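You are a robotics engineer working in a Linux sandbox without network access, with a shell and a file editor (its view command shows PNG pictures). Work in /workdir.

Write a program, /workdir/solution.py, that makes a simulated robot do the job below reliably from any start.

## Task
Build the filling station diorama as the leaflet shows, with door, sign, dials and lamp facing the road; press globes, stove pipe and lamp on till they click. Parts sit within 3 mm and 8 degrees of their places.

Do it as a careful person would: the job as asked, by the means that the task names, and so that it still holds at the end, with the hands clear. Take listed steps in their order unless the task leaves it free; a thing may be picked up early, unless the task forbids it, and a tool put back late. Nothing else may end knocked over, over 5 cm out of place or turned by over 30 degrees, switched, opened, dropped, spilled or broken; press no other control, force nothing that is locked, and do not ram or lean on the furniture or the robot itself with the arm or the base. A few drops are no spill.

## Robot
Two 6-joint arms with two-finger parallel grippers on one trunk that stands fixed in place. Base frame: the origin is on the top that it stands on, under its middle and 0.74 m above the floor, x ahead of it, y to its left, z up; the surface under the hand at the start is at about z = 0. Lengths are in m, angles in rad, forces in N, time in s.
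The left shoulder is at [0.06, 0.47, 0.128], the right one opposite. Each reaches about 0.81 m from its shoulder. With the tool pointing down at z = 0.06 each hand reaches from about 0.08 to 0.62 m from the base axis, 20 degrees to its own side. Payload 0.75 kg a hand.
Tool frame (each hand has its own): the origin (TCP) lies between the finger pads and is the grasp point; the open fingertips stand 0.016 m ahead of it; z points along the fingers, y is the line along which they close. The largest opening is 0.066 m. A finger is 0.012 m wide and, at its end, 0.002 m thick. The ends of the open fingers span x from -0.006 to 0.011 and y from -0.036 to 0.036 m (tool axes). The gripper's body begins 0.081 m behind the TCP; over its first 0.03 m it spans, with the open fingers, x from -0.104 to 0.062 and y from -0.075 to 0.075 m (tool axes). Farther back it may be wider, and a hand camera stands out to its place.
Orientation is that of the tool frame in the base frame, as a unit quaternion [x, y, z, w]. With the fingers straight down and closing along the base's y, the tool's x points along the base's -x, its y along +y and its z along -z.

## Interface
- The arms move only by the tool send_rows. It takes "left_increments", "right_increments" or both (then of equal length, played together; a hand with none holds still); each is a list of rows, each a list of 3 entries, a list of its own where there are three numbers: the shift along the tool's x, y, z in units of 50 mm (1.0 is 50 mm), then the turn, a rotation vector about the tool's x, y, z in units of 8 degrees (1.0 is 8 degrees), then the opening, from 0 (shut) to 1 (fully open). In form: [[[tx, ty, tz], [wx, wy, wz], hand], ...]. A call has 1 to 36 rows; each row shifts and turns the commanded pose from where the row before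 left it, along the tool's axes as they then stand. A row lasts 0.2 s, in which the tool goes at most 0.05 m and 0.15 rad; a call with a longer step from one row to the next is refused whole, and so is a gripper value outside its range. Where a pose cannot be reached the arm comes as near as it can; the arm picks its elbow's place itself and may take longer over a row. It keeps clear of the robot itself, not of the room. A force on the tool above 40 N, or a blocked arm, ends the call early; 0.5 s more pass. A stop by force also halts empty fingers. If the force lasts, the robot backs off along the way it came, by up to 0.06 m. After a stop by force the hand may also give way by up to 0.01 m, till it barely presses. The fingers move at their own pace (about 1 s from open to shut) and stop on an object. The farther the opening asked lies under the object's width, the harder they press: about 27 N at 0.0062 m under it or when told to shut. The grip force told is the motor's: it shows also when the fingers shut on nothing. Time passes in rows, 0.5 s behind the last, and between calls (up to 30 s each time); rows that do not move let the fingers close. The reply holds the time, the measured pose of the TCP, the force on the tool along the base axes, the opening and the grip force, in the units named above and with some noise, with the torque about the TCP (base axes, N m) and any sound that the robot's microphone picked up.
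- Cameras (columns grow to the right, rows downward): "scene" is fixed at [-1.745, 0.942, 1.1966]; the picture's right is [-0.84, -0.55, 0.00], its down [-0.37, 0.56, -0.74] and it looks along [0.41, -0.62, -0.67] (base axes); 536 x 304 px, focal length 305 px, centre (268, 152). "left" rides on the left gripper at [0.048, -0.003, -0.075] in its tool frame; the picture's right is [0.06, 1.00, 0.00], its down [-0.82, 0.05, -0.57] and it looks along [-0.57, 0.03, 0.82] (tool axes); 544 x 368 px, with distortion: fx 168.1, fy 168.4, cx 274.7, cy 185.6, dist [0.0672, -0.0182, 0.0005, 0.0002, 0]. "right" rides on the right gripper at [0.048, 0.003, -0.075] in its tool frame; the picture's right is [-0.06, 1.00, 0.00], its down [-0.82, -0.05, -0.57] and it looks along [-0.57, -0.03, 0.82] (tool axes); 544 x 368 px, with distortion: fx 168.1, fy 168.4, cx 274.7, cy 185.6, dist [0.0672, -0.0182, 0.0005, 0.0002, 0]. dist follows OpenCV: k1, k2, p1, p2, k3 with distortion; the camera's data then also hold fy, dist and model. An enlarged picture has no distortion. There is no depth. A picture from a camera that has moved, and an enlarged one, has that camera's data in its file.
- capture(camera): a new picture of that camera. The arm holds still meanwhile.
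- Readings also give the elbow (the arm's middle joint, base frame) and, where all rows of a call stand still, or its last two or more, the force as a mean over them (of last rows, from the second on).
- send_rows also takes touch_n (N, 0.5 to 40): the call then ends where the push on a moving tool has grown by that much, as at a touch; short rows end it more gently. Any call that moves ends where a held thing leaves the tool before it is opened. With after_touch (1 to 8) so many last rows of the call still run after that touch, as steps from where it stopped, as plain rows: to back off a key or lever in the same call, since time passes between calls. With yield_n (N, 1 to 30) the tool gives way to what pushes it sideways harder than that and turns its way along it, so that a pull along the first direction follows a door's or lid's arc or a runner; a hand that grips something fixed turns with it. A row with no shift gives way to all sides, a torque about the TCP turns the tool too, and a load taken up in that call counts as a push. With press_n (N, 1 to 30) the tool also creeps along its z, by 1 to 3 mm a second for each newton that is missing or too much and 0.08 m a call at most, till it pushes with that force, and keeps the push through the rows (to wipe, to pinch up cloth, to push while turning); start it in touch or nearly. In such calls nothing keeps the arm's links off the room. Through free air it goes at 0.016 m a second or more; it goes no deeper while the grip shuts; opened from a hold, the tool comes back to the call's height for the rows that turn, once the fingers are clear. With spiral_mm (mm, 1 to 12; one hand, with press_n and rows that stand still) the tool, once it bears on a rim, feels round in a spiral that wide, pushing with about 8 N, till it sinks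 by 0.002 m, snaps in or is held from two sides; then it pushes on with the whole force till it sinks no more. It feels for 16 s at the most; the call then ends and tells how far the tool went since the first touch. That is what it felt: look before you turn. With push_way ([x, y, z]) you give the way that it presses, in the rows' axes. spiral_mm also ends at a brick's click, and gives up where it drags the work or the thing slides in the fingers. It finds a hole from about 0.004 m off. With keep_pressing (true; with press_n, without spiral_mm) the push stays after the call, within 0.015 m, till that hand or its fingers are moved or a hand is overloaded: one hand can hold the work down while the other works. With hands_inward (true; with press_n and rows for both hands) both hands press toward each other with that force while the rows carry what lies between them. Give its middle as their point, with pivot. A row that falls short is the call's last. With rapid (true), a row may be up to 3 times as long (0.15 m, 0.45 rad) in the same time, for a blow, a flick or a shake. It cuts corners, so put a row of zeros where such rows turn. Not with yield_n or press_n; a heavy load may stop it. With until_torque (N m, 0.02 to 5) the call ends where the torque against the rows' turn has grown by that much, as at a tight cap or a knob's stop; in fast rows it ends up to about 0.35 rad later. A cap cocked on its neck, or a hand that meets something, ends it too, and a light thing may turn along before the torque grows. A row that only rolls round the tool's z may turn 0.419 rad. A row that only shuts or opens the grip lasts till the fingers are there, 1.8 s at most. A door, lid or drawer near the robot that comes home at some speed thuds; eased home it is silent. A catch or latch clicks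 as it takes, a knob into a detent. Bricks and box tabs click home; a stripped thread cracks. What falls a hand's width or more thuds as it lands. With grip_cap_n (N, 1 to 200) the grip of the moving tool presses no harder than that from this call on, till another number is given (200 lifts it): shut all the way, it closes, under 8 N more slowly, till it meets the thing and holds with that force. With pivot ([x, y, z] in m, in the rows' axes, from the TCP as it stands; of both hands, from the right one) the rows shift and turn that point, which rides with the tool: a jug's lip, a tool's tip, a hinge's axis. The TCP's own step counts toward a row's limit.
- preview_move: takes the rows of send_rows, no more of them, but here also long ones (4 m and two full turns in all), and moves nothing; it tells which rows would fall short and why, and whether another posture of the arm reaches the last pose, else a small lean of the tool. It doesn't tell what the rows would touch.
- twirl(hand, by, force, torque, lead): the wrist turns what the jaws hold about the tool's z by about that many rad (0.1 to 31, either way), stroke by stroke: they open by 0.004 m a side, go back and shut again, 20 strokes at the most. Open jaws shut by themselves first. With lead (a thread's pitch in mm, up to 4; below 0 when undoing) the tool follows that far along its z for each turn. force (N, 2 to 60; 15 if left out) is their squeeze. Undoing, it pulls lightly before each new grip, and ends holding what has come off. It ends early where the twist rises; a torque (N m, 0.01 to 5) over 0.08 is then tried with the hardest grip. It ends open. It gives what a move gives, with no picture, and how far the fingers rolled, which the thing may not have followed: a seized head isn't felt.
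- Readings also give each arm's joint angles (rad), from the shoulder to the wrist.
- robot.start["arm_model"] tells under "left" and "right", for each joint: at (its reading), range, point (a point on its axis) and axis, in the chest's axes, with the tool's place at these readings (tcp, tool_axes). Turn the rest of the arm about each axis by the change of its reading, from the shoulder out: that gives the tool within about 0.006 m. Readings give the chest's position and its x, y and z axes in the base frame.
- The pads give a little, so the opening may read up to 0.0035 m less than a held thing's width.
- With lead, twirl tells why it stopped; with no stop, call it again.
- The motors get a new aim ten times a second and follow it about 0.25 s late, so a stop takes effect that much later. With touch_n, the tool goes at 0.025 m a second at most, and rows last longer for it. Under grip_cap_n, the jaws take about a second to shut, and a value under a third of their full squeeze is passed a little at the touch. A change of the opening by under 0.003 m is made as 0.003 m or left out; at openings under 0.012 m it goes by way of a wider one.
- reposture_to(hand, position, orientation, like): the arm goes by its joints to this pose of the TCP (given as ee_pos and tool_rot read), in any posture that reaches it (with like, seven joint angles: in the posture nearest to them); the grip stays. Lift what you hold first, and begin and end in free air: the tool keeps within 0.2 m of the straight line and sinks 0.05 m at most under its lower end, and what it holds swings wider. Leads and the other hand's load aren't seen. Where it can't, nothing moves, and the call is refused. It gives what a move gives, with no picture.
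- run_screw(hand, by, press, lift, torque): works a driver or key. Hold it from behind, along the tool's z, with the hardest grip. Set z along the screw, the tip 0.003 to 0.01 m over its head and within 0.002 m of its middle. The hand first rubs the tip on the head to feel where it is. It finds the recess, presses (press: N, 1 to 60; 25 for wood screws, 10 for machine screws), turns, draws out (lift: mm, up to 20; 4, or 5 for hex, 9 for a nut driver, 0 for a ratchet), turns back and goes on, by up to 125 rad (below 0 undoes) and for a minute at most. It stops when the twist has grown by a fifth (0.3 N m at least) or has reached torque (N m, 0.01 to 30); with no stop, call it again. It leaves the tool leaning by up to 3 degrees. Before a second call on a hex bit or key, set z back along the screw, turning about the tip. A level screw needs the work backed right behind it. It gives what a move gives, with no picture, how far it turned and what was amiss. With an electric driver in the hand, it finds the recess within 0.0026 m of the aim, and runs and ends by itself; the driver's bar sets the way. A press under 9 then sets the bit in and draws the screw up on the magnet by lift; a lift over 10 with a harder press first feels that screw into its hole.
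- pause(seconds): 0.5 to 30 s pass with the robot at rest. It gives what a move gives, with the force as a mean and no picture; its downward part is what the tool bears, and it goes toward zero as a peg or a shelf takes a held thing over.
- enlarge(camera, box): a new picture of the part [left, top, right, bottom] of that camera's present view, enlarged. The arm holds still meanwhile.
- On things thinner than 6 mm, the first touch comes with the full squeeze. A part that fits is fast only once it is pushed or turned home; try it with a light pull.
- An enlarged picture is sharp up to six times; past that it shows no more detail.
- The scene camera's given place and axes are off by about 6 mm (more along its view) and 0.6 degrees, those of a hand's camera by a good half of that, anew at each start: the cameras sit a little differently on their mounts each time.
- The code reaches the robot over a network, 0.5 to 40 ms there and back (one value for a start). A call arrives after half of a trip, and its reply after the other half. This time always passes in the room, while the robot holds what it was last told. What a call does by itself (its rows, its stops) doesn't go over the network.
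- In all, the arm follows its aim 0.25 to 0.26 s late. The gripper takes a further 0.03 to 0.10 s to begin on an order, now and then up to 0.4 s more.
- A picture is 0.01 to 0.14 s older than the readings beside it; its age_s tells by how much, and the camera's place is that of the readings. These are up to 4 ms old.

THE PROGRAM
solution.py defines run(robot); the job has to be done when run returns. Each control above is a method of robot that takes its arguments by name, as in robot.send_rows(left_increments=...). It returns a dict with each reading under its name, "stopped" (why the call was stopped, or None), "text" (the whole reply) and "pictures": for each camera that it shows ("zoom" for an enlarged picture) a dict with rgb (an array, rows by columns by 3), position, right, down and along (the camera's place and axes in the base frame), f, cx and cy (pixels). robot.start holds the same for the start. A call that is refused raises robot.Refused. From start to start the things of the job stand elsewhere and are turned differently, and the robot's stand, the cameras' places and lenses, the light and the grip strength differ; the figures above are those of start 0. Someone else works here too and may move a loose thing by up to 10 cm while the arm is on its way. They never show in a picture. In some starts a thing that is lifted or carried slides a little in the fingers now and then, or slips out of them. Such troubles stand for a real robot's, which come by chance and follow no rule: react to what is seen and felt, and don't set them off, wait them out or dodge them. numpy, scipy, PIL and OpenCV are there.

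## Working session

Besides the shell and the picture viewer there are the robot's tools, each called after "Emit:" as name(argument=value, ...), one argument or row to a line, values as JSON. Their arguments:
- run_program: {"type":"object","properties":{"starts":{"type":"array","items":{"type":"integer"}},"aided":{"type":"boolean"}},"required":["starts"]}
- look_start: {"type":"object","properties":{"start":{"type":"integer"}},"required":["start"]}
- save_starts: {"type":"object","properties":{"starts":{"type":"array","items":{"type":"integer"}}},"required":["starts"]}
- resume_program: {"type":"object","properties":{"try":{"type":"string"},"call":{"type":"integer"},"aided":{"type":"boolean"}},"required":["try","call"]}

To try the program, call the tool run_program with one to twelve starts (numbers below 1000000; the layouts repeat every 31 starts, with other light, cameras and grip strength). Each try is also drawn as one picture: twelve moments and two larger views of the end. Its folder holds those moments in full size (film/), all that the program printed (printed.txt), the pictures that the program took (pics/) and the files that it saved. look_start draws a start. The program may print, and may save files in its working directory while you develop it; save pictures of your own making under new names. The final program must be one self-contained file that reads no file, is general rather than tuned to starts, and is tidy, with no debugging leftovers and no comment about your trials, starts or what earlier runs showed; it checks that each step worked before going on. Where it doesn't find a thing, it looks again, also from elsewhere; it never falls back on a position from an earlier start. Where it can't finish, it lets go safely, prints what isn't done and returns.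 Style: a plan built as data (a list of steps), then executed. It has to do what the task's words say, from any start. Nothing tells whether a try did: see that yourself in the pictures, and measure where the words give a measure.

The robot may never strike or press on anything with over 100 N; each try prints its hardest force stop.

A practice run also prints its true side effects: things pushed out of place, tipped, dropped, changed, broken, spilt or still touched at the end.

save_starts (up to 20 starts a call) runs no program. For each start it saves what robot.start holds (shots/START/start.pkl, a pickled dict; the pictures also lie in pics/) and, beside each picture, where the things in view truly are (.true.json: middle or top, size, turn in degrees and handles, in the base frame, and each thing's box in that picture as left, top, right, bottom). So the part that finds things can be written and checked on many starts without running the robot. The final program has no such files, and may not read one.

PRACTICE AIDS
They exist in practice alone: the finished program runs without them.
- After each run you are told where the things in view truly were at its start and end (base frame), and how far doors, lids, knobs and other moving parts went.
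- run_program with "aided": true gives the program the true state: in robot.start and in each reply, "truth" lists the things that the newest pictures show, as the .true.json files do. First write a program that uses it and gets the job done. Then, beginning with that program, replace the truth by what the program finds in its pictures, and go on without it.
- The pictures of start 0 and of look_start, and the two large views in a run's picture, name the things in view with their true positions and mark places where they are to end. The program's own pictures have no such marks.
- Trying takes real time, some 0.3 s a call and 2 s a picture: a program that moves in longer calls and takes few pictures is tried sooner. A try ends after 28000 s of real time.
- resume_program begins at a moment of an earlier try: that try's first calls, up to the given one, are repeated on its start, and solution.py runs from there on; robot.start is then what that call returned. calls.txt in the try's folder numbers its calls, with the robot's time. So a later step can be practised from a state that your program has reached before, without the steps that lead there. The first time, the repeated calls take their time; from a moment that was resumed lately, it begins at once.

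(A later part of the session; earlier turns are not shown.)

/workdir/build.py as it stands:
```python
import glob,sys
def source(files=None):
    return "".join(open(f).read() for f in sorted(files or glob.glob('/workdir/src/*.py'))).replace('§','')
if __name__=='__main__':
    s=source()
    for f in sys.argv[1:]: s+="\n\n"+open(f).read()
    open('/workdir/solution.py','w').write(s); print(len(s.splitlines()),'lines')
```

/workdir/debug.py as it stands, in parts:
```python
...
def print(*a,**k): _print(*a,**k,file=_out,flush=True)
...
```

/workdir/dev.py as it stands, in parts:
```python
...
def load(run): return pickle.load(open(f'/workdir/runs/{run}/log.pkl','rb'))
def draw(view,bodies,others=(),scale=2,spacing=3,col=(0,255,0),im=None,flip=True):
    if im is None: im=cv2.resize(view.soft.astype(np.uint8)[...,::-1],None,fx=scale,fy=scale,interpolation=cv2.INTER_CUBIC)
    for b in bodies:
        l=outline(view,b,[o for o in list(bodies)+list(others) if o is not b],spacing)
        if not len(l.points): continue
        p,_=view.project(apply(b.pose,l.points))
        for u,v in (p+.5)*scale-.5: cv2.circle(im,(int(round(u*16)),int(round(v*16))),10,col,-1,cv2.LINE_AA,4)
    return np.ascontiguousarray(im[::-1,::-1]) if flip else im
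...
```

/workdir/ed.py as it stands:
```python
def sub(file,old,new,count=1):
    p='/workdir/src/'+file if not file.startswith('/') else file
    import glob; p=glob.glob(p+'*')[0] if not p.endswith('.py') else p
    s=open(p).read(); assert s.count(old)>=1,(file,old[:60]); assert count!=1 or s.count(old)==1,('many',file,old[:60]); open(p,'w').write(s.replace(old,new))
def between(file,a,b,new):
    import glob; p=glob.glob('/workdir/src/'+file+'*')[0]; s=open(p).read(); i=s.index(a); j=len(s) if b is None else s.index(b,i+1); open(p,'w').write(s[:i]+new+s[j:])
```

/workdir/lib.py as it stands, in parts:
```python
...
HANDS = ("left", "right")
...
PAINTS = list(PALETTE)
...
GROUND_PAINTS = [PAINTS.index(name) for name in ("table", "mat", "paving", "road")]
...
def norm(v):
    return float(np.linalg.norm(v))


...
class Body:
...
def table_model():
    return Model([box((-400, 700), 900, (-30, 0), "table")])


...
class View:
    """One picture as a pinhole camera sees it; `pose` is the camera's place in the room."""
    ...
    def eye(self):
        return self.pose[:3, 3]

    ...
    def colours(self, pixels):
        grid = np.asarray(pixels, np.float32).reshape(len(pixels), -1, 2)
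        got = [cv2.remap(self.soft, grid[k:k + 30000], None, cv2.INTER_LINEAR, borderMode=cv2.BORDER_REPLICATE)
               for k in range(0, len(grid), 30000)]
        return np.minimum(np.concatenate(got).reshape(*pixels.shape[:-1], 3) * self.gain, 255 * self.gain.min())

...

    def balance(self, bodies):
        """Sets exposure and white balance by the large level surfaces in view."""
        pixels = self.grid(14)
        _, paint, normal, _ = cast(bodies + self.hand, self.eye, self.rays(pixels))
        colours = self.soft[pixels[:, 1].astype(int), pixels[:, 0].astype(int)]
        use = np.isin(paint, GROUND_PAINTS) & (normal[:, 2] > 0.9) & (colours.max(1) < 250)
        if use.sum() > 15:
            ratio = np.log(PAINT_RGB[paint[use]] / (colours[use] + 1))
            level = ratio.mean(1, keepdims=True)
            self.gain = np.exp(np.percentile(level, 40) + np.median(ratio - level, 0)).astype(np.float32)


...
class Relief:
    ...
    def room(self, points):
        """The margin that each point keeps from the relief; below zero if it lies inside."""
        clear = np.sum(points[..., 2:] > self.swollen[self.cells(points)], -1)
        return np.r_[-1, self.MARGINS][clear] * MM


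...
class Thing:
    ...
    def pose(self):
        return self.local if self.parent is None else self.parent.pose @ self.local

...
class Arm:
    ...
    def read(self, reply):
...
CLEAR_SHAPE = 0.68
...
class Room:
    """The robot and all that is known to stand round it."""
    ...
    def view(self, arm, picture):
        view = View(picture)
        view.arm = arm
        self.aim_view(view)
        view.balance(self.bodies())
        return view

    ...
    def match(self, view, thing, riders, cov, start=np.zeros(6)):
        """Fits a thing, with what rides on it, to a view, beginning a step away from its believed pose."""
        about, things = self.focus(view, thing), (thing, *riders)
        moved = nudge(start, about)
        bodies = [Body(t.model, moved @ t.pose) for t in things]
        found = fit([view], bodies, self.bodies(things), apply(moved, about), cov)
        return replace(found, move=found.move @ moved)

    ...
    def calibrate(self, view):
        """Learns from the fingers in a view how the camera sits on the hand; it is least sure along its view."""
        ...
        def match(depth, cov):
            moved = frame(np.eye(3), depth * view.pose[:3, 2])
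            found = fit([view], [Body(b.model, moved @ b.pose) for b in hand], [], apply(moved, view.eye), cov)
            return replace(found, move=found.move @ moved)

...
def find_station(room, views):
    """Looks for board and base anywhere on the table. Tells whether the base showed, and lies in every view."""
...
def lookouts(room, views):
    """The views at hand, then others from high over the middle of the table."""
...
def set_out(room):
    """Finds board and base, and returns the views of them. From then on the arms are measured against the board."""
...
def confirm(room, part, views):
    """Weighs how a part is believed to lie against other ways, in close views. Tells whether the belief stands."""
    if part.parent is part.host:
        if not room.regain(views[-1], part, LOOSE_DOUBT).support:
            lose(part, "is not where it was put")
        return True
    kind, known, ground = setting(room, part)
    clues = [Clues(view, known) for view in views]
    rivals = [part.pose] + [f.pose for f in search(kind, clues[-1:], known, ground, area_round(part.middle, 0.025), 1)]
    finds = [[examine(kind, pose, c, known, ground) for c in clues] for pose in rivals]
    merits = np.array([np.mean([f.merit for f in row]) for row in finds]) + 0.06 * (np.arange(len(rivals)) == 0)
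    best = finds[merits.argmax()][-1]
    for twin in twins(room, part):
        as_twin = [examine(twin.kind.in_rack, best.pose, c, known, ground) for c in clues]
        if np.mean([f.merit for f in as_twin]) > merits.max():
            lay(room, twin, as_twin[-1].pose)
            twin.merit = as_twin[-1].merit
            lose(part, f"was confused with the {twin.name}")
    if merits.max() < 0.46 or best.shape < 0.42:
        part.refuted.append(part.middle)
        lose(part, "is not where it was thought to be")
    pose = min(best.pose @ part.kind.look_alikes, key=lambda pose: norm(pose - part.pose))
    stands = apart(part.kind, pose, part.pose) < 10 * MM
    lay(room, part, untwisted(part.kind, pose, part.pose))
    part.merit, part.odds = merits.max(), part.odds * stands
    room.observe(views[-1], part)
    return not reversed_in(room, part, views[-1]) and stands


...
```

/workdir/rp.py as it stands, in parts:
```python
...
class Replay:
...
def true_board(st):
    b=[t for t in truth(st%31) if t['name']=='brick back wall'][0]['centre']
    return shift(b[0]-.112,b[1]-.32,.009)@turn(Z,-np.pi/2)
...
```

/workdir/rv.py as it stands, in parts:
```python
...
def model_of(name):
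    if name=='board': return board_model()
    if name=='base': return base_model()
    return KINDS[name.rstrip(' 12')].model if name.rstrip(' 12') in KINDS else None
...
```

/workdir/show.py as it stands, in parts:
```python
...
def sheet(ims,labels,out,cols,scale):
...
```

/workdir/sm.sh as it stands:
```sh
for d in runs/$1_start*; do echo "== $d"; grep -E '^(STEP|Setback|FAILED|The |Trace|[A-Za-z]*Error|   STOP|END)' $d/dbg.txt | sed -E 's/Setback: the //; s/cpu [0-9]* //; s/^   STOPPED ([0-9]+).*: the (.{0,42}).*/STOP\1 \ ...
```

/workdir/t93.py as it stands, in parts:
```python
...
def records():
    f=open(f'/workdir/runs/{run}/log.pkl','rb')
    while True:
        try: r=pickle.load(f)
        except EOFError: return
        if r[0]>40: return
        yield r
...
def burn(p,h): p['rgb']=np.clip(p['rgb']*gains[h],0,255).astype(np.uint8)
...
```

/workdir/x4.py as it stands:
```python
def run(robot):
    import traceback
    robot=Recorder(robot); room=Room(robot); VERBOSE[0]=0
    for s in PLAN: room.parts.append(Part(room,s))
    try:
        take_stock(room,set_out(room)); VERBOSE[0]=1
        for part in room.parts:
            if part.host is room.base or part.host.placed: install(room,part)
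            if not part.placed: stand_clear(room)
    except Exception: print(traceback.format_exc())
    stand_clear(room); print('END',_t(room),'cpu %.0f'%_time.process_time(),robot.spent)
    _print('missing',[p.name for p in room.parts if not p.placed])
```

```bash
cd /workdir && cp final_b.py solution.py; grep BURN runs/040_*/dbg.txt; tail -25 runs/040_start11/dbg.txt | cut -c1-200; tail -12 runs/040_start23/dbg.txt | cut -c1-200; bash sm.sh 040
```

```text
runs/040_start1/dbg.txt:BURN {'left': 1.2509592771530151, 'right': 1.1983920335769653}
runs/040_start11/dbg.txt:BURN {'left': 1.3274471759796143, 'right': 1.3877131938934326}
runs/040_start12/dbg.txt:BURN {'left': 1.2115740776062012, 'right': 1.0186978578567505}
runs/040_start148/dbg.txt:BURN {'left': 1.3802083730697632, 'right': 1.012718677520752}
runs/040_start20/dbg.txt:BURN {'left': 1.4337886571884155, 'right': 1.2397609949111938}
runs/040_start23/dbg.txt:BURN {'left': 1.5849286317825317, 'right': 1.7971317768096924}
runs/040_start7/dbg.txt:BURN {'left': 1.2887160778045654, 'right': 1.504748821258545}
runs/040_start8/dbg.txt:BURN {'left': 1.2189208269119263, 'right': 1.2428998947143555}
BURN {'left': 1.3274471759796143, 'right': 1.3877131938934326}
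Traceback (most recent call last):
  File "solution.py", line 2818, in run
    take_stock(room,set_out(room)); VERBOSE[0]=1
                    ~~~~~~~^^^^^^
  File "solution.py", line 1961, in set_out
    views = next(views for views in lookouts(room, firsts) if find_station(room, views))
  File "solution.py", line 1961, in <genexpr>
    views = next(views for views in lookouts(room, firsts) if find_station(room, views))
                                    ~~~~~~~~^^^^^^^^^^^^^^
  File "solution.py", line 1953, in lookouts
    raise Setback("the base is nowhere to be seen")
<run_path>.Setback: the base is nowhere to be seen

END 10 t27 cpu 6 {'send_rows': [6, 12.945173501968384], 'capture': [4, 2.769892930984497]}
    take_stock(room,set_out(room)); VERBOSE[0]=1
                    ~~~~~~~^^^^^^
  File "solution.py", line 1961, in set_out
    views = next(views for views in lookouts(room, firsts) if find_station(room, views))
  File "solution.py", line 1961, in <genexpr>
    views = next(views for views in lookouts(room, firsts) if find_station(room, views))
                                    ~~~~~~~~^^^^^^^^^^^^^^
  File "solution.py", line 1953, in lookouts
    raise Setback("the base is nowhere to be seen")
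<run_path>.Setback: the base is nowhere to be seen

END 10 t24 cpu 7 {'send_rows': [6, 10.723285675048828], 'capture': [4, 2.8429133892059326]}
== runs/040_start1
 683 yellow pump's globe|yellow pump's globe is not where it was thought to be.|yellow pump's globe is not where it was thought to be.|END 751 {'send_rows': [498, 938.7702360153198], 'capture': [|

== runs/040_start11
Traceback (most recent call last):|END 10 {'send_rows': [6, 12.945173501968384], 'capture': [4,|

== runs/040_start12
 176 right side wall|left hand is held up.
 716 yellow pump's globe|END 762 {'send_rows': [523, 988.1381647586823], 'capture': [|

== runs/040_start148
 622 yellow pump's globe|END 667 {'send_rows': [467, 776.8123641014099], 'capture': [|

== runs/040_start20
 513 pump island|pump island is not where it was thought to be.
 707 yellow pump's globe|yellow pump's globe is not where it was thought to be.|END 871 {'send_rows': [538, 1045.4509892463684], 'capture': |

== runs/040_start23
Traceback (most recent call last):|END 10 {'send_rows': [6, 10.723285675048828], 'capture': [4,|

== runs/040_start7
 681 yellow pump's globe|END 724 {'send_rows': [495, 902.8825414180756], 'capture': [|

== runs/040_start8
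 256 shop front|shop front has caught on its seat.|left arm has no room where it is to go.
 490 oil drum|oil drum is not where it was thought to be.
 801 yellow pump's globe|END 840 {'send_rows': [570, 1031.1124789714813], 'capture': |
```

```bash
cd /workdir && cat > t95.py <<'E'
from rp import *
def prep(run,burn):
    r=Replay(run)
    def b(p,h): p['rgb']=np.clip(p['rgb']*burn[h],0,255).astype(np.uint8)
    for h in HANDS: b(r.start['pictures'][h],h)
    for c in r.calls:
        if c[2] in('capture','enlarge'): b(list(c[4]['pictures'].values())[0],c[3]['camera'])
    return r
if __name__=='__main__':
  ims=[];lab=[]
  old=Room.observe
  def obs(room,view,thing,*a,**k):
    f=old(room,view,thing,*a,**k); print('  obs',view.arm.hand,'board' if thing is room.board else 'base','%.2f %.2f %d'%(f.support,f.shape,f.count),view.gain); return f
  Room.observe=obs
  for run,burn in(('040_start11',dict(left=1.327,right=1.388)),('040_start23',dict(left=1.585,right=1.797))):
    r=prep(run,burn); room=Room(r)
    firsts=[room.view(a,a.lens) for a in room.arms.values()]
    for v in firsts: room.calibrate(v)
    try:
      for views in lookouts(room,firsts):
        print([v.gain for v in views]); ok=find_station(room,views); print(run,ok,room.board.pose[:3,3],np.degrees(np.arctan2(room.board.pose[1,0],room.board.pose[0,0])))
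        for v in views: ims.append(draw(v,[Body(room.board.model,room.board.pose),Body(room.base.model,room.base.pose)],[],1,6)); lab.append(run)
    except Setback as e: print(e)
  sheet(ims[:2]+ims[2:4]+ims[6:10],lab[:2]+lab[2:4]+lab[6:10],'v/a.png',2,1)
E
python t95.py
```

```text
[array([1.2943, 1.3374, 1.3357], dtype=float32), array([1.367 , 1.2714, 1.1764], dtype=float32)]
040_start11 False [0. 0. 0.] 0.0
[array([1.4013, 1.3323, 1.2525], dtype=float32), array([1.4332, 1.2462, 1.1119], dtype=float32)]
040_start11 False [0. 0. 0.] 0.0
[array([1.294 , 1.3027, 1.279 ], dtype=float32), array([1.2334, 1.2364, 1.2448], dtype=float32)]
040_start11 False [0. 0. 0.] 0.0
the base is nowhere to be seen
[array([1.5027, 1.2456, 1.0927], dtype=float32), array([1.4174, 1.1819, 1.0173], dtype=float32)]
040_start23 False [0. 0. 0.] 0.0
[array([1.2242, 1.1252, 1.0995], dtype=float32), array([1.5426, 1.2739, 1.0568], dtype=float32)]
040_start23 False [0. 0. 0.] 0.0
[array([1.0459, 0.9804, 0.9745], dtype=float32), array([1.3169, 1.1799, 1.0391], dtype=float32)]
  obs left board 0.00 0.09 465 [1.0459 0.9804 0.9745]
  obs right board 0.00 0.08 124 [1.3169 1.1799 1.0391]
  obs left board 0.00 0.09 466 [1.0844 1.0067 0.9935]
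  obs left base 0.00 0.07 374 [1.0844 1.0067 0.9935]
  obs left base 0.00 0.07 374 [1.0844 1.0067 0.9935]
  obs left board 0.00 0.09 68 [1.0844 1.0067 0.9935]
  obs right board 0.00 0.08 123 [1.1824 1.1573 1.118 ]
  obs right base 0.00 0.12 88 [1.1824 1.1573 1.118 ]
  obs right base 0.00 0.12 88 [1.1824 1.1573 1.118 ]
  obs right board 0.00 0.00 0 [1.1824 1.1573 1.118 ]
040_start23 False [0.3511 0.3607 0.009 ] 25.597303328999708
the base is nowhere to be seen
```

View /workdir/v/a.png

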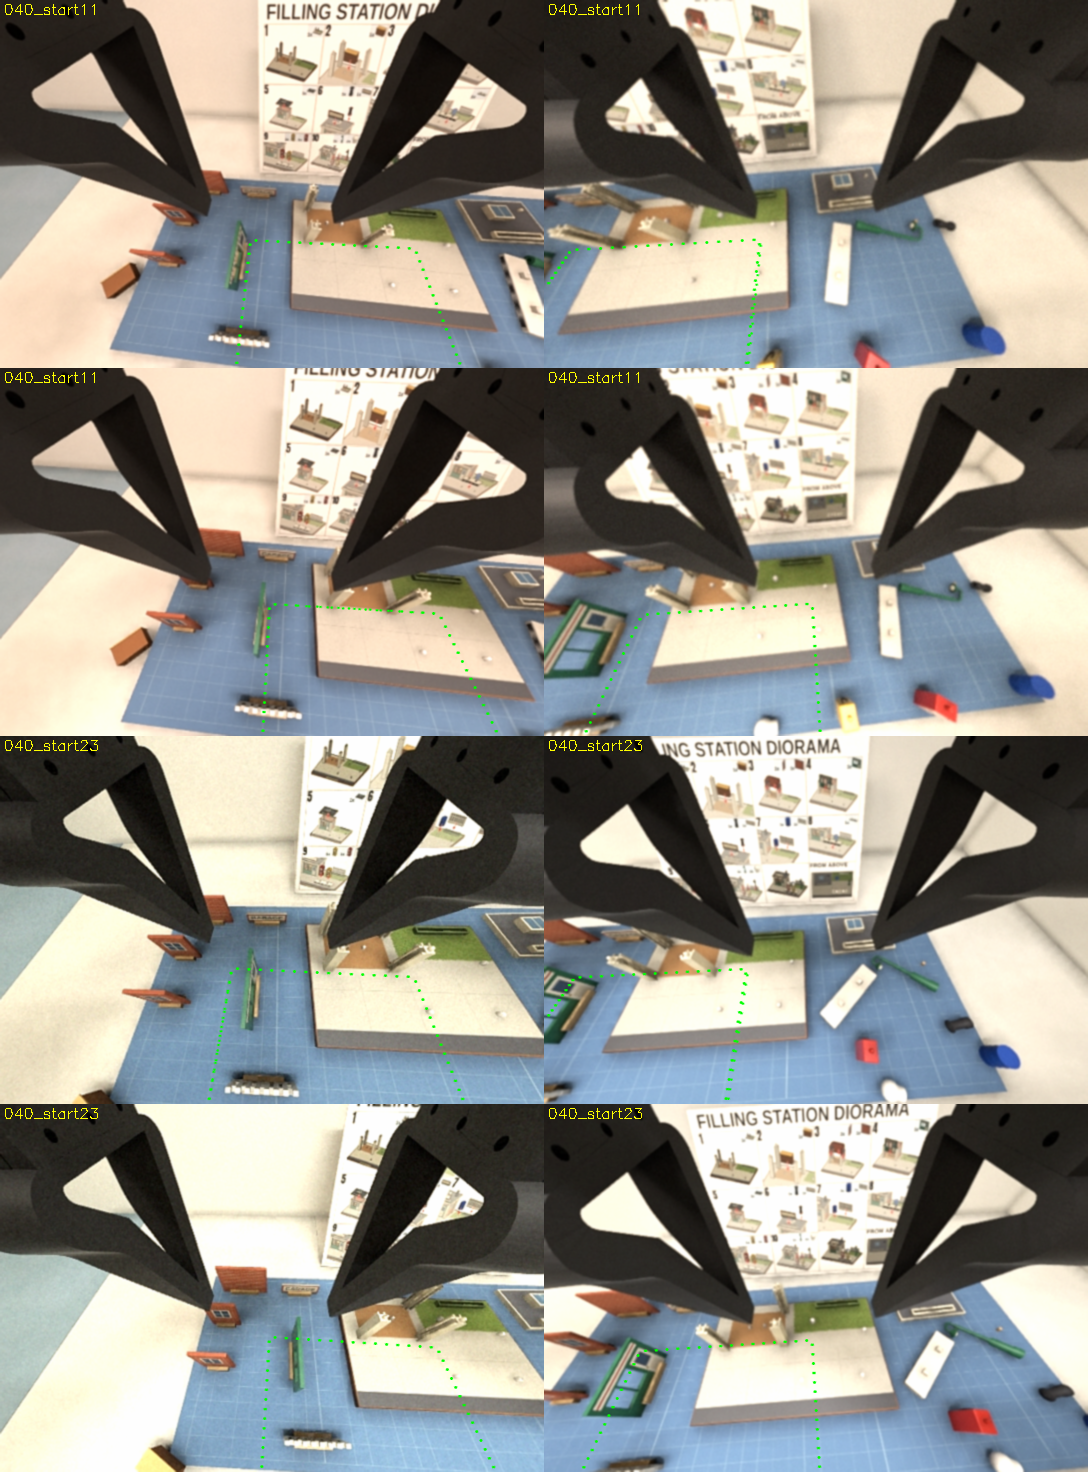

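```bash
cd /workdir && cat > t96.py <<'E'
"first sight of the base under several exposures"
from rp import *
import copy
class Stop(Exception): pass
class Dummy:
    class Refused(Exception): pass
    def __init__(s,start): s.start=start
    def __getattr__(s,n):
        if n.startswith('__'): raise AttributeError(n)
        def f(**k): raise Stop
        return f
S={}
for d in sorted(glob.glob('runs/0[23]*/log.pkl')):
    run=d.split('/')[1]; st=int(run.split('start')[1])
    r=next(records(run))
    if r[1]=='start' and r[2].get('time',1)<0.01: S[st]=r[2]
for st in range(31): S[st]=pickle.load(open(f'shots/{st}/start.pkl','rb'))
def attempt(start,burn):
    s=dict(start,pictures={h:dict(p,rgb=np.clip(p['rgb']*burn.get(h,1),0,255).astype(np.uint8)) for h,p in start['pictures'].items()})
    room=Room(Dummy(s))
    try: V=set_out(room)
    except Stop: return None,None
    return room,V
part=int(sys.argv[1]); res=[]
for st in sorted(S)[part::2][:int(sys.argv[2])]:
    room,V=attempt(S[st],{}); T=true_board(st); out=[]
    lv={v.arm.hand:v.gain.min() for v in V} if V else {h:1.05 for h in HANDS}
    for level in(0,1.26,0.68):
        if level: room,V=attempt(S[st],{h:level*g for h,g in lv.items()})
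        out.append('--' if not room else '%.0f'%(norm((room.board.pose-T)[:2,3])*1e3)+'!'*(not all(v.oriented for v in V)))
    res.append(f'{st}:'+'/'.join(out))
print(' '.join(res))
E
time (python t96.py 0 16 > /tmp/a1 2>&1 & sleep 3; python t96.py 1 16 > /tmp/a2 2>&1; wait); cat /tmp/a1 /tmp/a2
```

```text
0:1/2/1 2:8/8/8 4:2/8/2 6:9/--/9 8:5/--/4 10:1/--/2 12:4/6/3 14:0/1/0 16:1/--/1 18:5/4/5 20:2/--/2 22:1/--/2 24:4/6/5 26:6/6/6 28:6/11/6 30:3/3/3
1:4/--/4 3:6/5/5 5:4/5/4 7:6/5/6 9:3/3/3 11:3/--/3 13:4/--/4 15:5/--/4 17:6/6/7 19:2/--/2 21:1/1/1 23:1/--/1 25:4/--/4 27:5/--/5 29:7/6/7 31:0/--/0
real	1m46.155s
user	3m5.567s
sys	0m15.753s
```

```bash
cd /workdir && python - <<'E'
from ed import *
sub('30','''        use = np.isin(paint, GROUND_PAINTS)''','''        paint[(paint == PAINTS.index("table")) & (colours[:, 2] > 1.27 * colours[:, 0])] = PAINTS.index("mat")
        use = np.isin(paint, GROUND_PAINTS)''')
sub('30','''"""Sets exposure and white balance by the large level surfaces in view."""''','''"""Sets exposure and white balance by the large level surfaces in view. What is blue there is the board."""''')
E
time (python t96.py 0 16 > /tmp/a1 2>&1 & sleep 3; python t96.py 1 16 > /tmp/a2 2>&1; wait); cat /tmp/a1 /tmp/a2
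```

```text
0:1/1/1 2:8/8/10 4:2/3/2 6:4/4/4 8:4/4/4 10:1/1/1 12:3/3/3 14:0/0/0 16:2/2/1 18:4/4/5 20:2/2/2 22:2/2/2 24:5/5/5 26:6/6/5 28:6/6/6 30:3/4/3
1:4/4/5 3:6/5/6 5:4/4/3 7:6/4/4 9:3/3/3 11:3/3/3 13:5/5/5 15:4/4/4 17:7/7/7 19:2/2/2 21:1/1/1 23:2/1/1 25:4/4/4 27:4/4/5 29:7/7/7 31:0/0/0
real	1m52.312s
user	3m19.963s
sys	0m14.968s
```

```bash
cd /workdir && sed -i 's/\[:int(sys.argv\[2\])\]/[int(sys.argv[2]):]/' t96.py && time (python t96.py 0 16 > /tmp/a1 2>&1 & sleep 3; python t96.py 1 16 > /tmp/a2 2>&1; wait); cat /tmp/a1 /tmp/a2; grep -n -A6 "def table_model" src/*.py
```

```text
32:4/5/4 34:6/6/6 36:--/--/-- 38:2/2/2 40:3/3/3 42:3/3/3 44:4/4/5 46:4/5/4 49:5/4/4 51:3/3/3 54:3/3/3 57:6/6/6 60:10/10/10 62:1/1/1 65:6/5/5 67:3/3/3 76:1/1/1 93:2/2/2 101:2/2/2 103:2/2/2 105:4/3/4 107:2/2/2 109:4/4/4 111:2/2/3 113:5/5/5 115:1/1/1 117:6/6/7 119:6/6/5 121:4/4/4 123:3/3/3 125:3/3/3 127:2/2/2 129:2/2/2 131:3/4/3 133:4/4/4 135:1/2/1 137:3/3/3 139:6/6/5 141:9/9/8 143:3/3/3
33:10/10/10 35:4/4/4 37:4/4/4 39:2/1/1 41:2/2/2 43:2/2/3 45:--/--/-- 48:6/6/6 50:2/3/2 52:2/2/2 56:6/6/6 58:4/4/4 61:2/3/3 63:4/4/4 66:1/1/1 68:6/5/5 92:--/--/-- 100:2/2/2 102:3/3/3 104:3/3/3 106:4/4/5 108:4/5/4 110:7/8/8 112:3/3/3 114:2/2/2 116:5/5/5 118:4/5/4 120:4/4/4 122:8/8/8 124:1/1/1 126:10/10/10 128:2/2/1 130:5/5/5 132:4/4/4 134:2/2/2 136:4/4/4 138:1/1/1 140:5/5/5 142:4/4/4 148:6/6/6
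src/20_models.py:19:def table_model():
src/20_models.py-20-    return Model([box((-400, 700), 900, (-30, 0), "table")])
src/20_models.py-21-
src/20_models.py-22-
src/20_models.py-23-def board_model():
src/20_models.py-24-    return Model([box(390, 150, (-9, -0.3), "wood"), decal("+z", -0.3, (389.7, 149.7), "mat", 30),
src/20_models.py-25-                  lathe([(3, 0), (3, 11)], "other", (352, 22, 0), 8)])
real	4m26.207s
user	8m3.618s
sys	0m33.633s
```

```bash
cd /workdir && cat > t97.py <<'E'
from rv import *
for run in('036_start132','037_start141','036_start126','037_start138'):
    D=[]
    for v in views(run).values():
        if not v.things or v.n<2: continue
        B=[Body(table_model(),np.eye(4))]+[Body(model_of(k),p) for k,p in v.things.items() if model_of(k)]
        G=[]
        for f in(View.balance,OLD) if 'OLD' in globals() else ():
            v.gain=np.ones(3,np.float32); f(v,B); G.append(np.log(v.gain))
        if not G:
            import inspect,textwrap
            exec(textwrap.dedent(inspect.getsource(View.balance)).replace('def balance','def OLD').replace('1.27','99.0'),globals()); continue
        D.append((np.abs(G[0]-G[1]).max(),v.n))
    D.sort(reverse=True); print(run,len(D),[(round(float(a),2),n) for a,n in D[:6]])
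E
python t97.py
```

```text
036_start132 306 [(0.0, 503), (0.0, 481), (0.0, 156), (0.0, 656), (0.0, 163), (0.0, 666)]
037_start141 240 [(0.01, 486), (0.01, 517), (0.01, 719), (0.01, 519), (0.0, 623), (0.0, 236)]
036_start126 226 [(0.01, 478), (0.0, 142), (0.0, 152), (0.0, 667), (0.0, 333), (0.0, 180)]
037_start138 197 [(0.03, 405), (0.02, 394), (0.01, 392), (0.0, 214), (0.0, 216), (0.0, 224)]
```

```bash
cd /workdir && for s in 1 20; do echo == $s; grep -n -i "globe\|island" runs/040_start$s/dbg.txt | grep -v " obs \|regain" | cut -c1-230; done | head -90
```

```text
== 1
21:  search 41 pump island [ 320. -226.   20.] up1.0 e0.74 c0.90 | [ 319. -210.   19.] up1.0 e0.54 c0.69 | [589. 248.  10.] up1.0 e0.29 c0.07
22:  seek 41 t44 pump island 1.19 [ 320. -226.   20.]
34:  search 41 red pump's globe [201. 265.   9.] up0.2 e0.73 c0.02 | [559. 253.   9.] up0.2 e0.36 c0.02 | [535. 243.   9.] up0.2 e0.33 c0.02 | [210. 280.  10.] up0.1 e0.34 c0.01 | [592. 254.   9.] up0.2 e0.26 c0.10 | [587. 237.   
35:  seek 41 t44 red pump's globe 0.74 [201. 265.   9.]
36:  search 41 yellow pump's globe [559. 253.   9.] up0.2 e0.36 c0.02 | [ 180. -212.    9.] up0.2 e0.34 c0.01 | [535. 243.   9.] up0.2 e0.33 c0.02 | [592. 254.   9.] up0.2 e0.26 c0.10 | [587. 237.   9.] up0.2 e0.23 c0.10 | [210. 2
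37:  seek 41 t44 yellow pump's globe 0.37 [559. 253.   9.]
42:  search 77 yellow pump's globe [ 181. -192.    9.] up0.2 e0.55 c0.02 | [559. 253.   9.] up0.2 e0.38 c0.01 | [211. 244.  13.] up-1.0 e0.31 c-0.01 | [587. 237.   9.] up0.2 e0.23 c0.10 | [588. 253.  13.] up-1.0 e0.20 c0.10 | [210
43:  seek 77 t108 yellow pump's globe 0.56 [ 181. -192.    9.]
817:STEP 471 t752 cpu 145 pump island
818:  plan 471 t752 pump island right 5.8 tilt  3 az   43 cam up > tilt  0 az -153 cam up final [0. 0. 7.] w30 d12 
822:  search 475 pump island [ 320. -227.   19.] up1.0 e0.54 c0.94
824:  confirm 475 t766 pump island 0.52/0.91/0.64 0.51/0.94/0.64 moved [-0.1 -1.6 -0.6 -1.7  2.2 -0.2]
828:  search 477 pump island [ 320. -227.   19.] up1.0 e0.73 c0.82
830:  confirm 477 t767 pump island 0.51/0.91/0.64 0.73/0.82/0.92 0.53/0.91/0.65 0.73/0.82/0.92 moved [ 0.   0.2 -0.1 -0.6  0.1 -0. ]
1165:STEP 646 t1037 cpu 196 red pump's globe
1166:  plan 646 t1037 red pump's globe left 9.0 tilt 12 az  -35 cam lo > tilt 66 az  -32 cam up final [ 0.  0. 17.] w20 d9 
1170:  search 650 red pump's globe [198. 269.  13.] up1.0 e0.50 c0.02
1172:  confirm 650 t1050 red pump's globe 0.51/0.02/0.60 0.51/0.02/0.62 moved [-0.8  0.5  2.3 -0.3  0.8 -2.7]
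1176:  search 652 red pump's globe [200. 265.  11.] up0.2 e0.63 c0.03
1178:  confirm 652 t1052 red pump's globe 0.52/0.02/0.62 0.62/0.03/0.79 0.52/0.02/0.62 0.63/0.03/0.79 moved [-0.8  0.5  0.3  0.1 -0.2  0.3]
1238:STEP 683 t1091 cpu 203 yellow pump's globe
1239:  plan 683 t1091 yellow pump's globe right 7.1 tilt 42 az  -83 cam up > tilt 36 az  120 cam lo final [ 0.  0. 17.] w20 d12 
1243:  search 688 yellow pump's globe [ 182. -190.   11.] up0.2 e0.33 c0.08
1244:  confirm 688 t1110 yellow pump's globe 0.33/0.08/0.84 0.33/0.08/0.85 moved [0. 0. 0. 0. 0. 0.]
1245:Setback: the yellow pump's globe is not where it was thought to be.
1260:  search 698 yellow pump's globe [ 181. -190.    9.] up0.2 e0.63 c0.02 | [ 182. -191.    9.] up0.2 e0.48 c0.02 | [ 305. -132.   35.] up0.2 e0.46 c0.00 | [ 310. -137.   35.] up0.2 e0.45 c-0.03 | [ 198. -190.    9.] up0.2 e0.34
1261:  seek 698 t1122 yellow pump's globe 0.46 [ 305. -132.   35.]
1262:  plan 698 t1122 yellow pump's globe right 7.4 tilt 37 az   95 cam lo > tilt 42 az   -1 cam up final [ 0.  0. 17.] w20 d12 
1266:  search 700 yellow pump's globe [ 312. -123.   35.] up0.2 e0.38 c0.01
1267:  confirm 700 t1130 yellow pump's globe 0.26/-0.01/0.29 0.36/0.01/0.38 moved [ 0.  0. -0.  0.  0.  0.]
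1268:Setback: the yellow pump's globe is not where it was thought to be.
1283:  search 710 yellow pump's globe [ 186. -193.    9.] up0.2 e0.55 c0.04 | [ 200. -197.   12.] up0.5 e0.47 c0.01 | [ 319. -126.   35.] up0.2 e0.29 c0.01 | [ 334. -126.   35.] up0.2 e0.25 c0.01 | [359. -88.  35.] up0.2 e0.25 c-0
1284:  seek 710 t1144 yellow pump's globe 0.48 [ 200. -197.   12.]
1285:  plan 710 t1144 yellow pump's globe right 8.5 tilt  2 az   -0 cam up > tilt 60 az   14 cam lo final [ 0.  0. 17.] w20 d12 
1289:  search 712 yellow pump's globe [ 181. -189.   11.] up0.2 e0.44 c0.07
1291:  confirm 712 t1151 yellow pump's globe 0.26/0.02/0.28 0.44/0.07/0.69 moved [-19.5   4.5  -4.4 -15.4  -4.7   7. ]
1292:  plan 712 t1151 yellow pump's globe right 8.0 tilt 11 az  -51 cam up > tilt 66 az   14 cam lo final [-0.  0. 17.] w20 d9 
1296:  search 714 yellow pump's globe [ 182. -185.   12.] up1.0 e0.52 c0.02
1298:  confirm 714 t1154 yellow pump's globe 0.44/0.07/0.69 0.60/0.03/0.80 0.38/0.06/0.62 0.51/0.02/0.70 moved [ 0.5 -0.3  0.8 -1.9  0.7 -4.9]
1302:  search 716 yellow pump's globe [ 181. -190.   11.] up0.2 e0.31 c0.08
1304:  confirm 716 t1156 yellow pump's globe 0.44/0.07/0.69 0.61/0.03/0.81 0.31/0.08/0.77 0.43/0.07/0.69 0.62/0.03/0.82 0.31/0.08/0.77 moved [-0.4 -0.6 -0.6 -0.6 -0.   0.6]
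== 20
26:  search 41 pump island [ 349. -301.   18.] up1.0 e0.63 c0.99 | [ 186. -332.   14.] up1.0 e0.23 c0.04 | [ 552. -384.   10.] up1.0 e0.09 c0.04
27:  seek 41 t44 pump island 1.12 [ 349. -301.   18.]
39:  search 41 red pump's globe [ 187. -205.    9.] up0.2 e0.56 c0.02 | [199.  80.   9.] up0.2 e0.52 c0.02 | [452.  -9.  35.] up0.2 e0.36 c-0.02 | [ 444. -456.   17.] up-1.0 e0.32 c0.00 | [449.  74.  34.] up0.2 e0.31 c-0.06 | [387
40:  seek 41 t44 red pump's globe 0.57 [ 187. -205.    9.]
41:  search 41 yellow pump's globe [199.  80.   9.] up0.2 e0.52 c0.02 | [452.  -9.  35.] up0.2 e0.36 c-0.02 | [ 444. -456.   17.] up-1.0 e0.32 c0.00 | [ 193. -186.    9.] up0.2 e0.28 c0.02 | [449.  74.  34.] up0.2 e0.31 c-0.06 | [
42:  seek 41 t44 yellow pump's globe 0.53 [199.  80.   9.]
898:STEP 513 t770 cpu 157 pump island
899:  plan 513 t770 pump island right 7.2 tilt  5 az   -2 cam up > tilt  0 az -144 cam up final [0. 0. 7.] w30 d12 
903:  search 517 pump island [ 348. -301.   19.] up1.0 e0.61 c0.94
905:  confirm 517 t782 pump island 0.60/0.89/0.74 0.60/0.94/0.74 moved [-1.1 -0.   0.1  0.5  7.2 -0.2]
909:  search 519 pump island [ 293. -322.   19.] up1.0 e0.05 c-0.13
910:  confirm 519 t784 pump island 0.60/0.89/0.75 0.03/-1.27/0.30 0.01/-1.34/0.09 0.05/-0.11/0.21 moved [-0. -0. -0.  0.  0.  0.]
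911:Setback: the pump island is not where it was thought to be.
926:  search 529 pump island [ 272. -316.   19.] up1.0 e0.64 c0.89 | [ 272. -316.   19.] up1.0 e0.64 c0.89 | [ 272. -316.   19.] up1.0 e0.64 c0.89 | [ 263. -351.   19.] up1.0 e0.40 c0.65
927:  seek 529 t796 pump island 1.08 [ 272. -316.   19.]
928:  plan 529 t796 pump island right 5.9 tilt  6 az -123 cam up > tilt  6 az  -93 cam up final [0. 0. 6.] w30 d12 
932:  search 531 pump island [ 272. -318.   18.] up1.0 e0.50 c0.74
934:  confirm 531 t801 pump island 0.52/0.74/0.73 0.50/0.74/0.74 moved [-0.  -1.7 -0.7 -1.4 -5.8 -0.6]
939:  search 533 pump island [ 272. -317.   20.] up1.0 e0.64 c0.74
941:  confirm 533 t802 pump island 0.51/0.74/0.74 0.64/0.75/0.88 0.52/0.69/0.76 0.64/0.74/0.89 moved [-0.1  1.3  1.3  0.   3.2  0.5]
1226:STEP 672 t1009 cpu 190 red pump's globe
1227:  plan 672 t1009 red pump's globe right 11.5 tilt 24 az   91 cam lo > tilt 55 az  -32 cam up final [ 0.  0. 17.] w20 d12 
1230:  search 677 red pump's globe [ 190. -206.   10.] up0.2 e0.46 c0.02
1232:  confirm 677 t1032 red pump's globe 0.32/0.02/0.36 0.46/0.02/0.56 moved [   1.5    1.5   -2.5 -134.3   12.6   78.3]
1233:  plan 677 t1032 red pump's globe right 12.9 tilt 24 az  -71 cam up > tilt 61 az  -46 cam lo final [-0.  0. 17.] w20 d12 
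1236:  search 679 red pump's globe [ 186. -201.   11.] up0.2 e0.54 c0.04
1238:  confirm 679 t1039 red pump's globe 0.44/0.02/0.54 0.55/0.04/0.76 0.44/0.02/0.46 0.54/0.04/0.75 moved [-3.2  4.9  1.4  3.1 -0.7  0.6]
1242:  search 681 red pump's globe [ 186. -202.   10.] up0.2 e0.56 c0.02
1244:  confirm 681 t1041 red pump's globe 0.44/0.02/0.47 0.55/0.04/0.77 0.56/0.02/0.72 0.44/0.02/0.47 0.54/0.04/0.77 0.55/0.02/0.70 moved [-0.3 -1.  -1.7 -0.5 -0.5 -0. ]
1300:STEP 707 t1074 cpu 199 yellow pump's globe
1301:  plan 707 t1074 yellow pump's globe left 13.2 tilt 19 az  -87 cam up > tilt 66 az  -17 cam lo final [ 0.  0. 17.] w20 d12 
1305:  search 713 yellow pump's globe [201.  79.   9.] up0.2 e0.41 c0.04
1306:  confirm 713 t1099 yellow pump's globe 0.37/0.05/0.48 0.42/0.04/0.45 moved [-0.  0. -0.  0.  0.  0.]
1307:Setback: the yellow pump's globe is not where it was thought to be.
1322:  search 723 yellow pump's globe [308.  24.  35.] up0.2 e0.37 c0.01 | [305. -26.  35.] up0.2 e0.35 c0.02 | [195.  73.   9.] up0.2 e0.32 c-0.06 | [204.  80.  11.] up-0.1 e0.32 c-0.08 | [309. -55.  35.] up0.2 e0.26 c-0.03 | [19
1323:  seek 723 t1113 yellow pump's globe 0.37 [308.  24.  35.]
1382:  search 759 yellow pump's globe [200.  79.   9.] up0.2 e0.56 c0.02 | [406.  74.  35.] up0.2 e0.28 c-0.05 | [395.  73.  35.] up0.2 e0.27 c-0.06 | [452.  72.  36.] up0.2 e0.20 c-0.10 | [ 449. -173.   43.] up0.2 e0.25 c-0.41 | 
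1383:  seek 759 t1149 yellow pump's globe 0.32 [200.  79.   9.]
1442:  search 795 yellow pump's globe [199.  76.   9.] up0.2 e0.58 c0.02 | [204.  79.  11.] up0.3 e0.35 c0.02 | [386.  73.  39.] up1.0 e0.18 c-0.16 | [ 450. -162.   43.] up0.1 e0.24 c-0.31 | [449.  72.  39.] up-1.0 e0.11 c-0.10 | 
1443:  seek 795 t1190 yellow pump's globe 0.34 [199.  76.   9.]
1504:  search 831 yellow pump's globe [199.  76.   9.] up0.2 e0.64 c0.02 | [204.  79.  11.] up0.3 e0.43 c0.02 | [448.  71.  37.] up0.2 e0.17 c-0.10 | [ 450. -162.   44.] up0.2 e0.16 c-0.32 | [466.  40. 104.] up-0.2 e0.03 c-0.11 | 
1505:  seek 831 t1230 yellow pump's globe 0.40 [199.  76.   9.]
1506:  plan 831 t1230 yellow pump's globe right 8.7 tilt 36 az   42 cam lo > tilt 42 az   -2 cam up final [ 0.  0. 17.] w20 d12 
1509:  search 834 yellow pump's globe [198.  77.   9.] up0.2 e0.41 c0.03
1511:  confirm 834 t1247 yellow pump's globe 0.39/0.03/0.54 0.41/0.03/0.54 moved [-1.3  0.1  1.1 -0.8  0.4 -3. ]
1515:  search 836 yellow pump's globe [200.  79.   9.] up0.2 e0.39 c0.13
1517:  confirm 836 t1249 yellow pump's globe 0.50/0.03/0.60 0.51/0.16/0.61 0.37/0.02/0.45 0.40/0.13/0.45 moved [ 0.5  3.3  0.7 -1.6  2.3  1.6]
```

```bash
cd /workdir && cat > t98.py <<'E'
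import glob,re
for f in sorted(glob.glob('runs/0[34]*/dbg.txt')+glob.glob('runs/02[3-9]*/dbg.txt')):
    L=open(f).read().split('\n')
    for i,l in enumerate(L):
        if 'is not where it was thought' in l and 'confirm' in L[i-1]:
            m=re.match(r'  confirm (\d+) t\d+ (.*?) ((?:-?\d\.\d\d/.*?)) moved',L[i-1])
            if not m: continue
            v=[tuple(map(float,x.split('/'))) for x in m[3].split()]
            if max(x[2] for x in v)<0.5: continue
            prev=[x for x in L[:i] if x.startswith('  seek') and m[2] in x][-1:]; nxt=[x for x in L[i:] if x.startswith('  seek') and m[2] in x][:1]
            print(f.split('/')[1],m[1],m[2],m[3],'|',*[x[x.index('['):] for x in prev+nxt])
E
python t98.py
```

```text
023_start11 463 pump island 0.67/0.97/0.83 0.01/-1.28/0.10 0.02/-1.10/0.17 0.05/-0.54/0.19 | [ 336. -269.   19.] [ 397. -226.   20.]
023_start11 654 yellow pump's globe 0.45/0.04/0.72 0.28/0.09/0.77 0.45/0.04/0.73 0.28/0.09/0.76 | [190. 223.   9.] [191. 222.   9.]
023_start48 311 stove pipe 0.63/0.46/0.86 0.01/-0.92/0.08 0.00/-0.70/0.02 0.30/0.37/0.53 | [ 228. -407.    8.] [ 254. -485.    8.]
023_start48 581 lamp 0.54/0.67/0.78 0.27/0.03/0.43 0.35/0.33/0.59 0.20/0.06/0.39 | [ 527. -362.   13.] [ 527. -362.   12.]
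023_start52 446 pump island 0.57/0.61/0.85 0.02/-1.27/0.19 0.02/-1.25/0.17 0.57/0.81/0.72 | [ 311. -249.   19.] [ 261. -216.   19.]
027_start51 493 oil drum 0.62/0.52/0.73 0.01/-0.70/0.07 0.02/-0.74/0.13 0.67/0.60/0.76 | [ 221. -363.   25.] [ 285. -386.   25.]
027_start58 531 pump island 0.53/0.95/0.65 0.03/-0.71/0.26 0.03/-0.47/0.10 0.62/0.72/0.80 | [ 367. -249.   19.] [ 314. -320.   19.]
032_start58 888 lamp 0.61/0.47/0.78 0.02/-0.68/0.15 0.01/-0.71/0.04 0.05/-0.69/0.23 | [ 236. -387.   14.] [ 268. -475.    8.]
032_start60 142 counter 0.22/0.28/0.70 0.23/0.31/0.68 | [279. 253.  24.] [387. 348.  23.]
033_start101 481 red pump 0.14/0.16/0.40 0.36/0.16/0.87 | [203. 214.  13.] [241. -61.  39.]
034_start115 259 stove pipe 0.69/0.72/0.87 0.01/-1.05/0.12 0.02/-0.78/0.18 0.26/0.23/0.43 | [ 453. -368.   17.] [ 462. -275.   17.]
035_start117 232 roof 0.67/0.84/0.88 0.13/-0.12/0.25 0.23/0.42/0.43 0.28/0.38/0.46 | [ 410. -265.   19.] [ 404. -318.   21.]
036_start132 743 yellow pump's globe 0.69/0.03/0.85 0.42/0.03/0.50 0.68/0.03/0.85 0.44/0.03/0.57 | [188. -90.   9.] [305. -26.  35.]
037_start137 619 red pump's globe 0.67/0.65/0.91 0.02/-0.88/0.21 0.03/-0.88/0.22 0.25/0.46/0.40 | [275. 173.  18.] [317. 143.  18.]
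037_start141 647 red pump's globe 0.48/0.44/0.86 0.04/-0.35/0.30 0.02/-0.74/0.22 0.41/0.40/0.72 | [436. 220.  18.] [396. 179.  18.]
037_start142 627 yellow pump's globe 0.48/0.03/0.71 0.06/0.00/0.08 0.04/0.00/0.04 0.41/0.04/0.51 | [ 132. -155.    9.] [  88. -201.    9.]
039_start148 544 yellow pump 0.38/0.02/0.89 0.38/0.02/0.89 | [ 137. -175.    9.] [195. -88.  39.]
040_start1 688 yellow pump's globe 0.33/0.08/0.84 0.33/0.08/0.85 | [ 181. -192.    9.] [ 305. -132.   35.]
040_start20 519 pump island 0.60/0.89/0.75 0.03/-1.27/0.30 0.01/-1.34/0.09 0.05/-0.11/0.21 | [ 349. -301.   18.] [ 272. -316.   19.]
040_start8 500 oil drum 0.05/-0.09/0.12 0.70/0.59/0.76 0.01/-0.66/0.05 0.00/0.00/0.00 0.01/0.00/0.04 0.14/0.00/0.20 | [ 231. -318.   25.] [ 273. -268.   25.]
```

```bash
cd /workdir && cat src/80_job.py src/90_plan.py; grep -n -A12 "^def lose" src/*.py
```

```text
# ---------------------------------------------------------------- carrying out a step

def lift_free(room, part):
    """Lifts a held part straight up till there is room all round it."""
    arm, lifts = part.move.arm, np.arange(0.015, 0.11, 0.005)
    spare = room.relief().room(apply(part.pose, skin(part.model)[0]) + lifts[:, None, None] * Z).min(1)
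    arm.glide(shift(z=lifts[np.argmax(spare >= 7 * MM)]) @ arm.pose, 0.01)


def recover(room, part):
    """Brings hand and part to a state from which the step can go on."""
    move = part.move
    if move is None:
        return
    arm = move.arm
    move.failures += 1
    if arm.held and holds(arm):
        if move.failures > 1:
            move.goal, move.final = move.origin, False
            shun(room, part)
        lift_free(room, part)
        return
    if arm.held:
        part.put(room.board, part.pose, np.zeros((6, 6)))
        arm.held, part.found, part.rack = None, False, None
    else:
        shun(room, part)
    part.move = None
    arm.grip(max(arm.asked, grasps_of(part.kind).openings[move.number]))
    arm.glide(arm.pose @ shift(z=-0.03), 0.012)


def install(room, part):
    """Brings one part to its seat, by way of other places and grasps if need be."""
    setbacks = 0
    while not part.placed and setbacks < 7:
        try:
            if not isinstance(part.parent, Arm):
                if not part.found and not look_for(room, part):
                    print(f"The {part.name} is nowhere to be seen.")
                    return
                pick(room, part)
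            (insert if part.move.final else set_down)(room, part)
            setbacks += 0.5
        except Setback as setback:
            print(f"Setback: {setback}.")
            setbacks += 1
            with suppress(Setback):
                recover(room, part)


def stand_clear(room):
    """Puts back what a hand still holds, and takes both hands away."""
    for arm in room.arms.values():
        if arm.held:
            arm.held.move.goal = arm.held.move.origin
            with suppress(Setback):
                set_down(room, arm.held)
    for arm in room.arms.values():
        with suppress(Setback):
            room.park(arm)


# ---------------------------------------------------------------- the job, in the leaflet's order

PLAN = [
    Step("counter", "counter", "base", (-65.05, 44.1, 16.1), 8),
    Step("left side wall", "side", "base", (-115.2, 41.3, 16.1), 75, turn=90),
    Step("right side wall", "side", "base", (-15.0, 41.3, 16.1), 75, turn=90),
    Step("back wall", "back", "base", (-65.1, 72.35, 16.1), 75),
    Step("shop front", "front", "base", (-65.1, 10.3, 16.1), 75),
    Step("roof", "roof", "base", (-65.1, 41.3, 92.1), 7),
    Step("stove pipe", "pipe", "roof", (40.0, 20.05, 9.1), 8, clicks=True),
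    Step("sign", "sign", "roof", (0, -30.85, 9.1), 7.7),
    Step("oil drum", "drum", "base", (31.95, 46.2, 16.1), 8),
    Step("fence", "fence", "base", (80.1, 75.4, 16.1), 9),
    Step("pump island", "island", "base", (55.05, -45.9, 16.1), 8),
    Step("red pump", "red pump", "pump island", (-23, 0, 10.8), 9),
    Step("yellow pump", "yellow pump", "pump island", (23, 0, 10.8), 9),
    Step("lamp", "lamp", "base", (118.0, 21.75, 16.1), 9, clicks=True),
    Step("red pump's globe", "globe", "red pump", (0, 0, 53.8), 7, clicks=True),
    Step("yellow pump's globe", "globe", "yellow pump", (0, 0, 53.8), 7, clicks=True),
]


def run(robot):
    room = Room(robot)
    for step in PLAN:
        room.parts.append(Part(room, step))
    try:
        take_stock(room, set_out(room))
        for part in room.parts:
            install(room, part)
            if not part.placed:
                break
    except Exception as trouble:
        print(f"Giving up: {trouble!r}.")
    stand_clear(room)
    missing = [part.name for part in room.parts if not part.placed]
    print(f"Not done: {', '.join(missing)}." if missing else "The filling station is built.")
src/58_parts.py:17:def lose(part, reason):
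src/58_parts.py-18-    part.found, part.rack = False, None
src/58_parts.py-19-    raise Setback(f"the {part.name} {reason}")
src/58_parts.py-20-
src/58_parts.py-21-
src/58_parts.py-22-class Part(Thing):
src/58_parts.py-23-    def __init__(self, room, step):
src/58_parts.py-24-        self.step, self.name, self.kind = step, step.name, KINDS[step.kind]
src/58_parts.py-25-        super().__init__(room.belief, self.kind.model)
src/58_parts.py-26-        self.host = next((p for p in room.parts if p.name == step.host), room.base)
src/58_parts.py-27-        self.found, self.placed, self.rack, self.move = False, False, None, None
src/58_parts.py-28-        self.merit, self.odds, self.mishaps, self.refuted = 0.0, 0.0, 0.0, []
src/58_parts.py-29-
```

```bash
cd /workdir && python - <<'E'
from ed import *
sub('70','''    if merits.max() < 0.46 or best.shape < 0.42:''','''    if merits.max() + max(best.shape - CLEAR_SHAPE, 0) < 0.46 or best.shape < 0.42:''')
E
python build.py debug.py x4.py
```

```text
2825 lines
```

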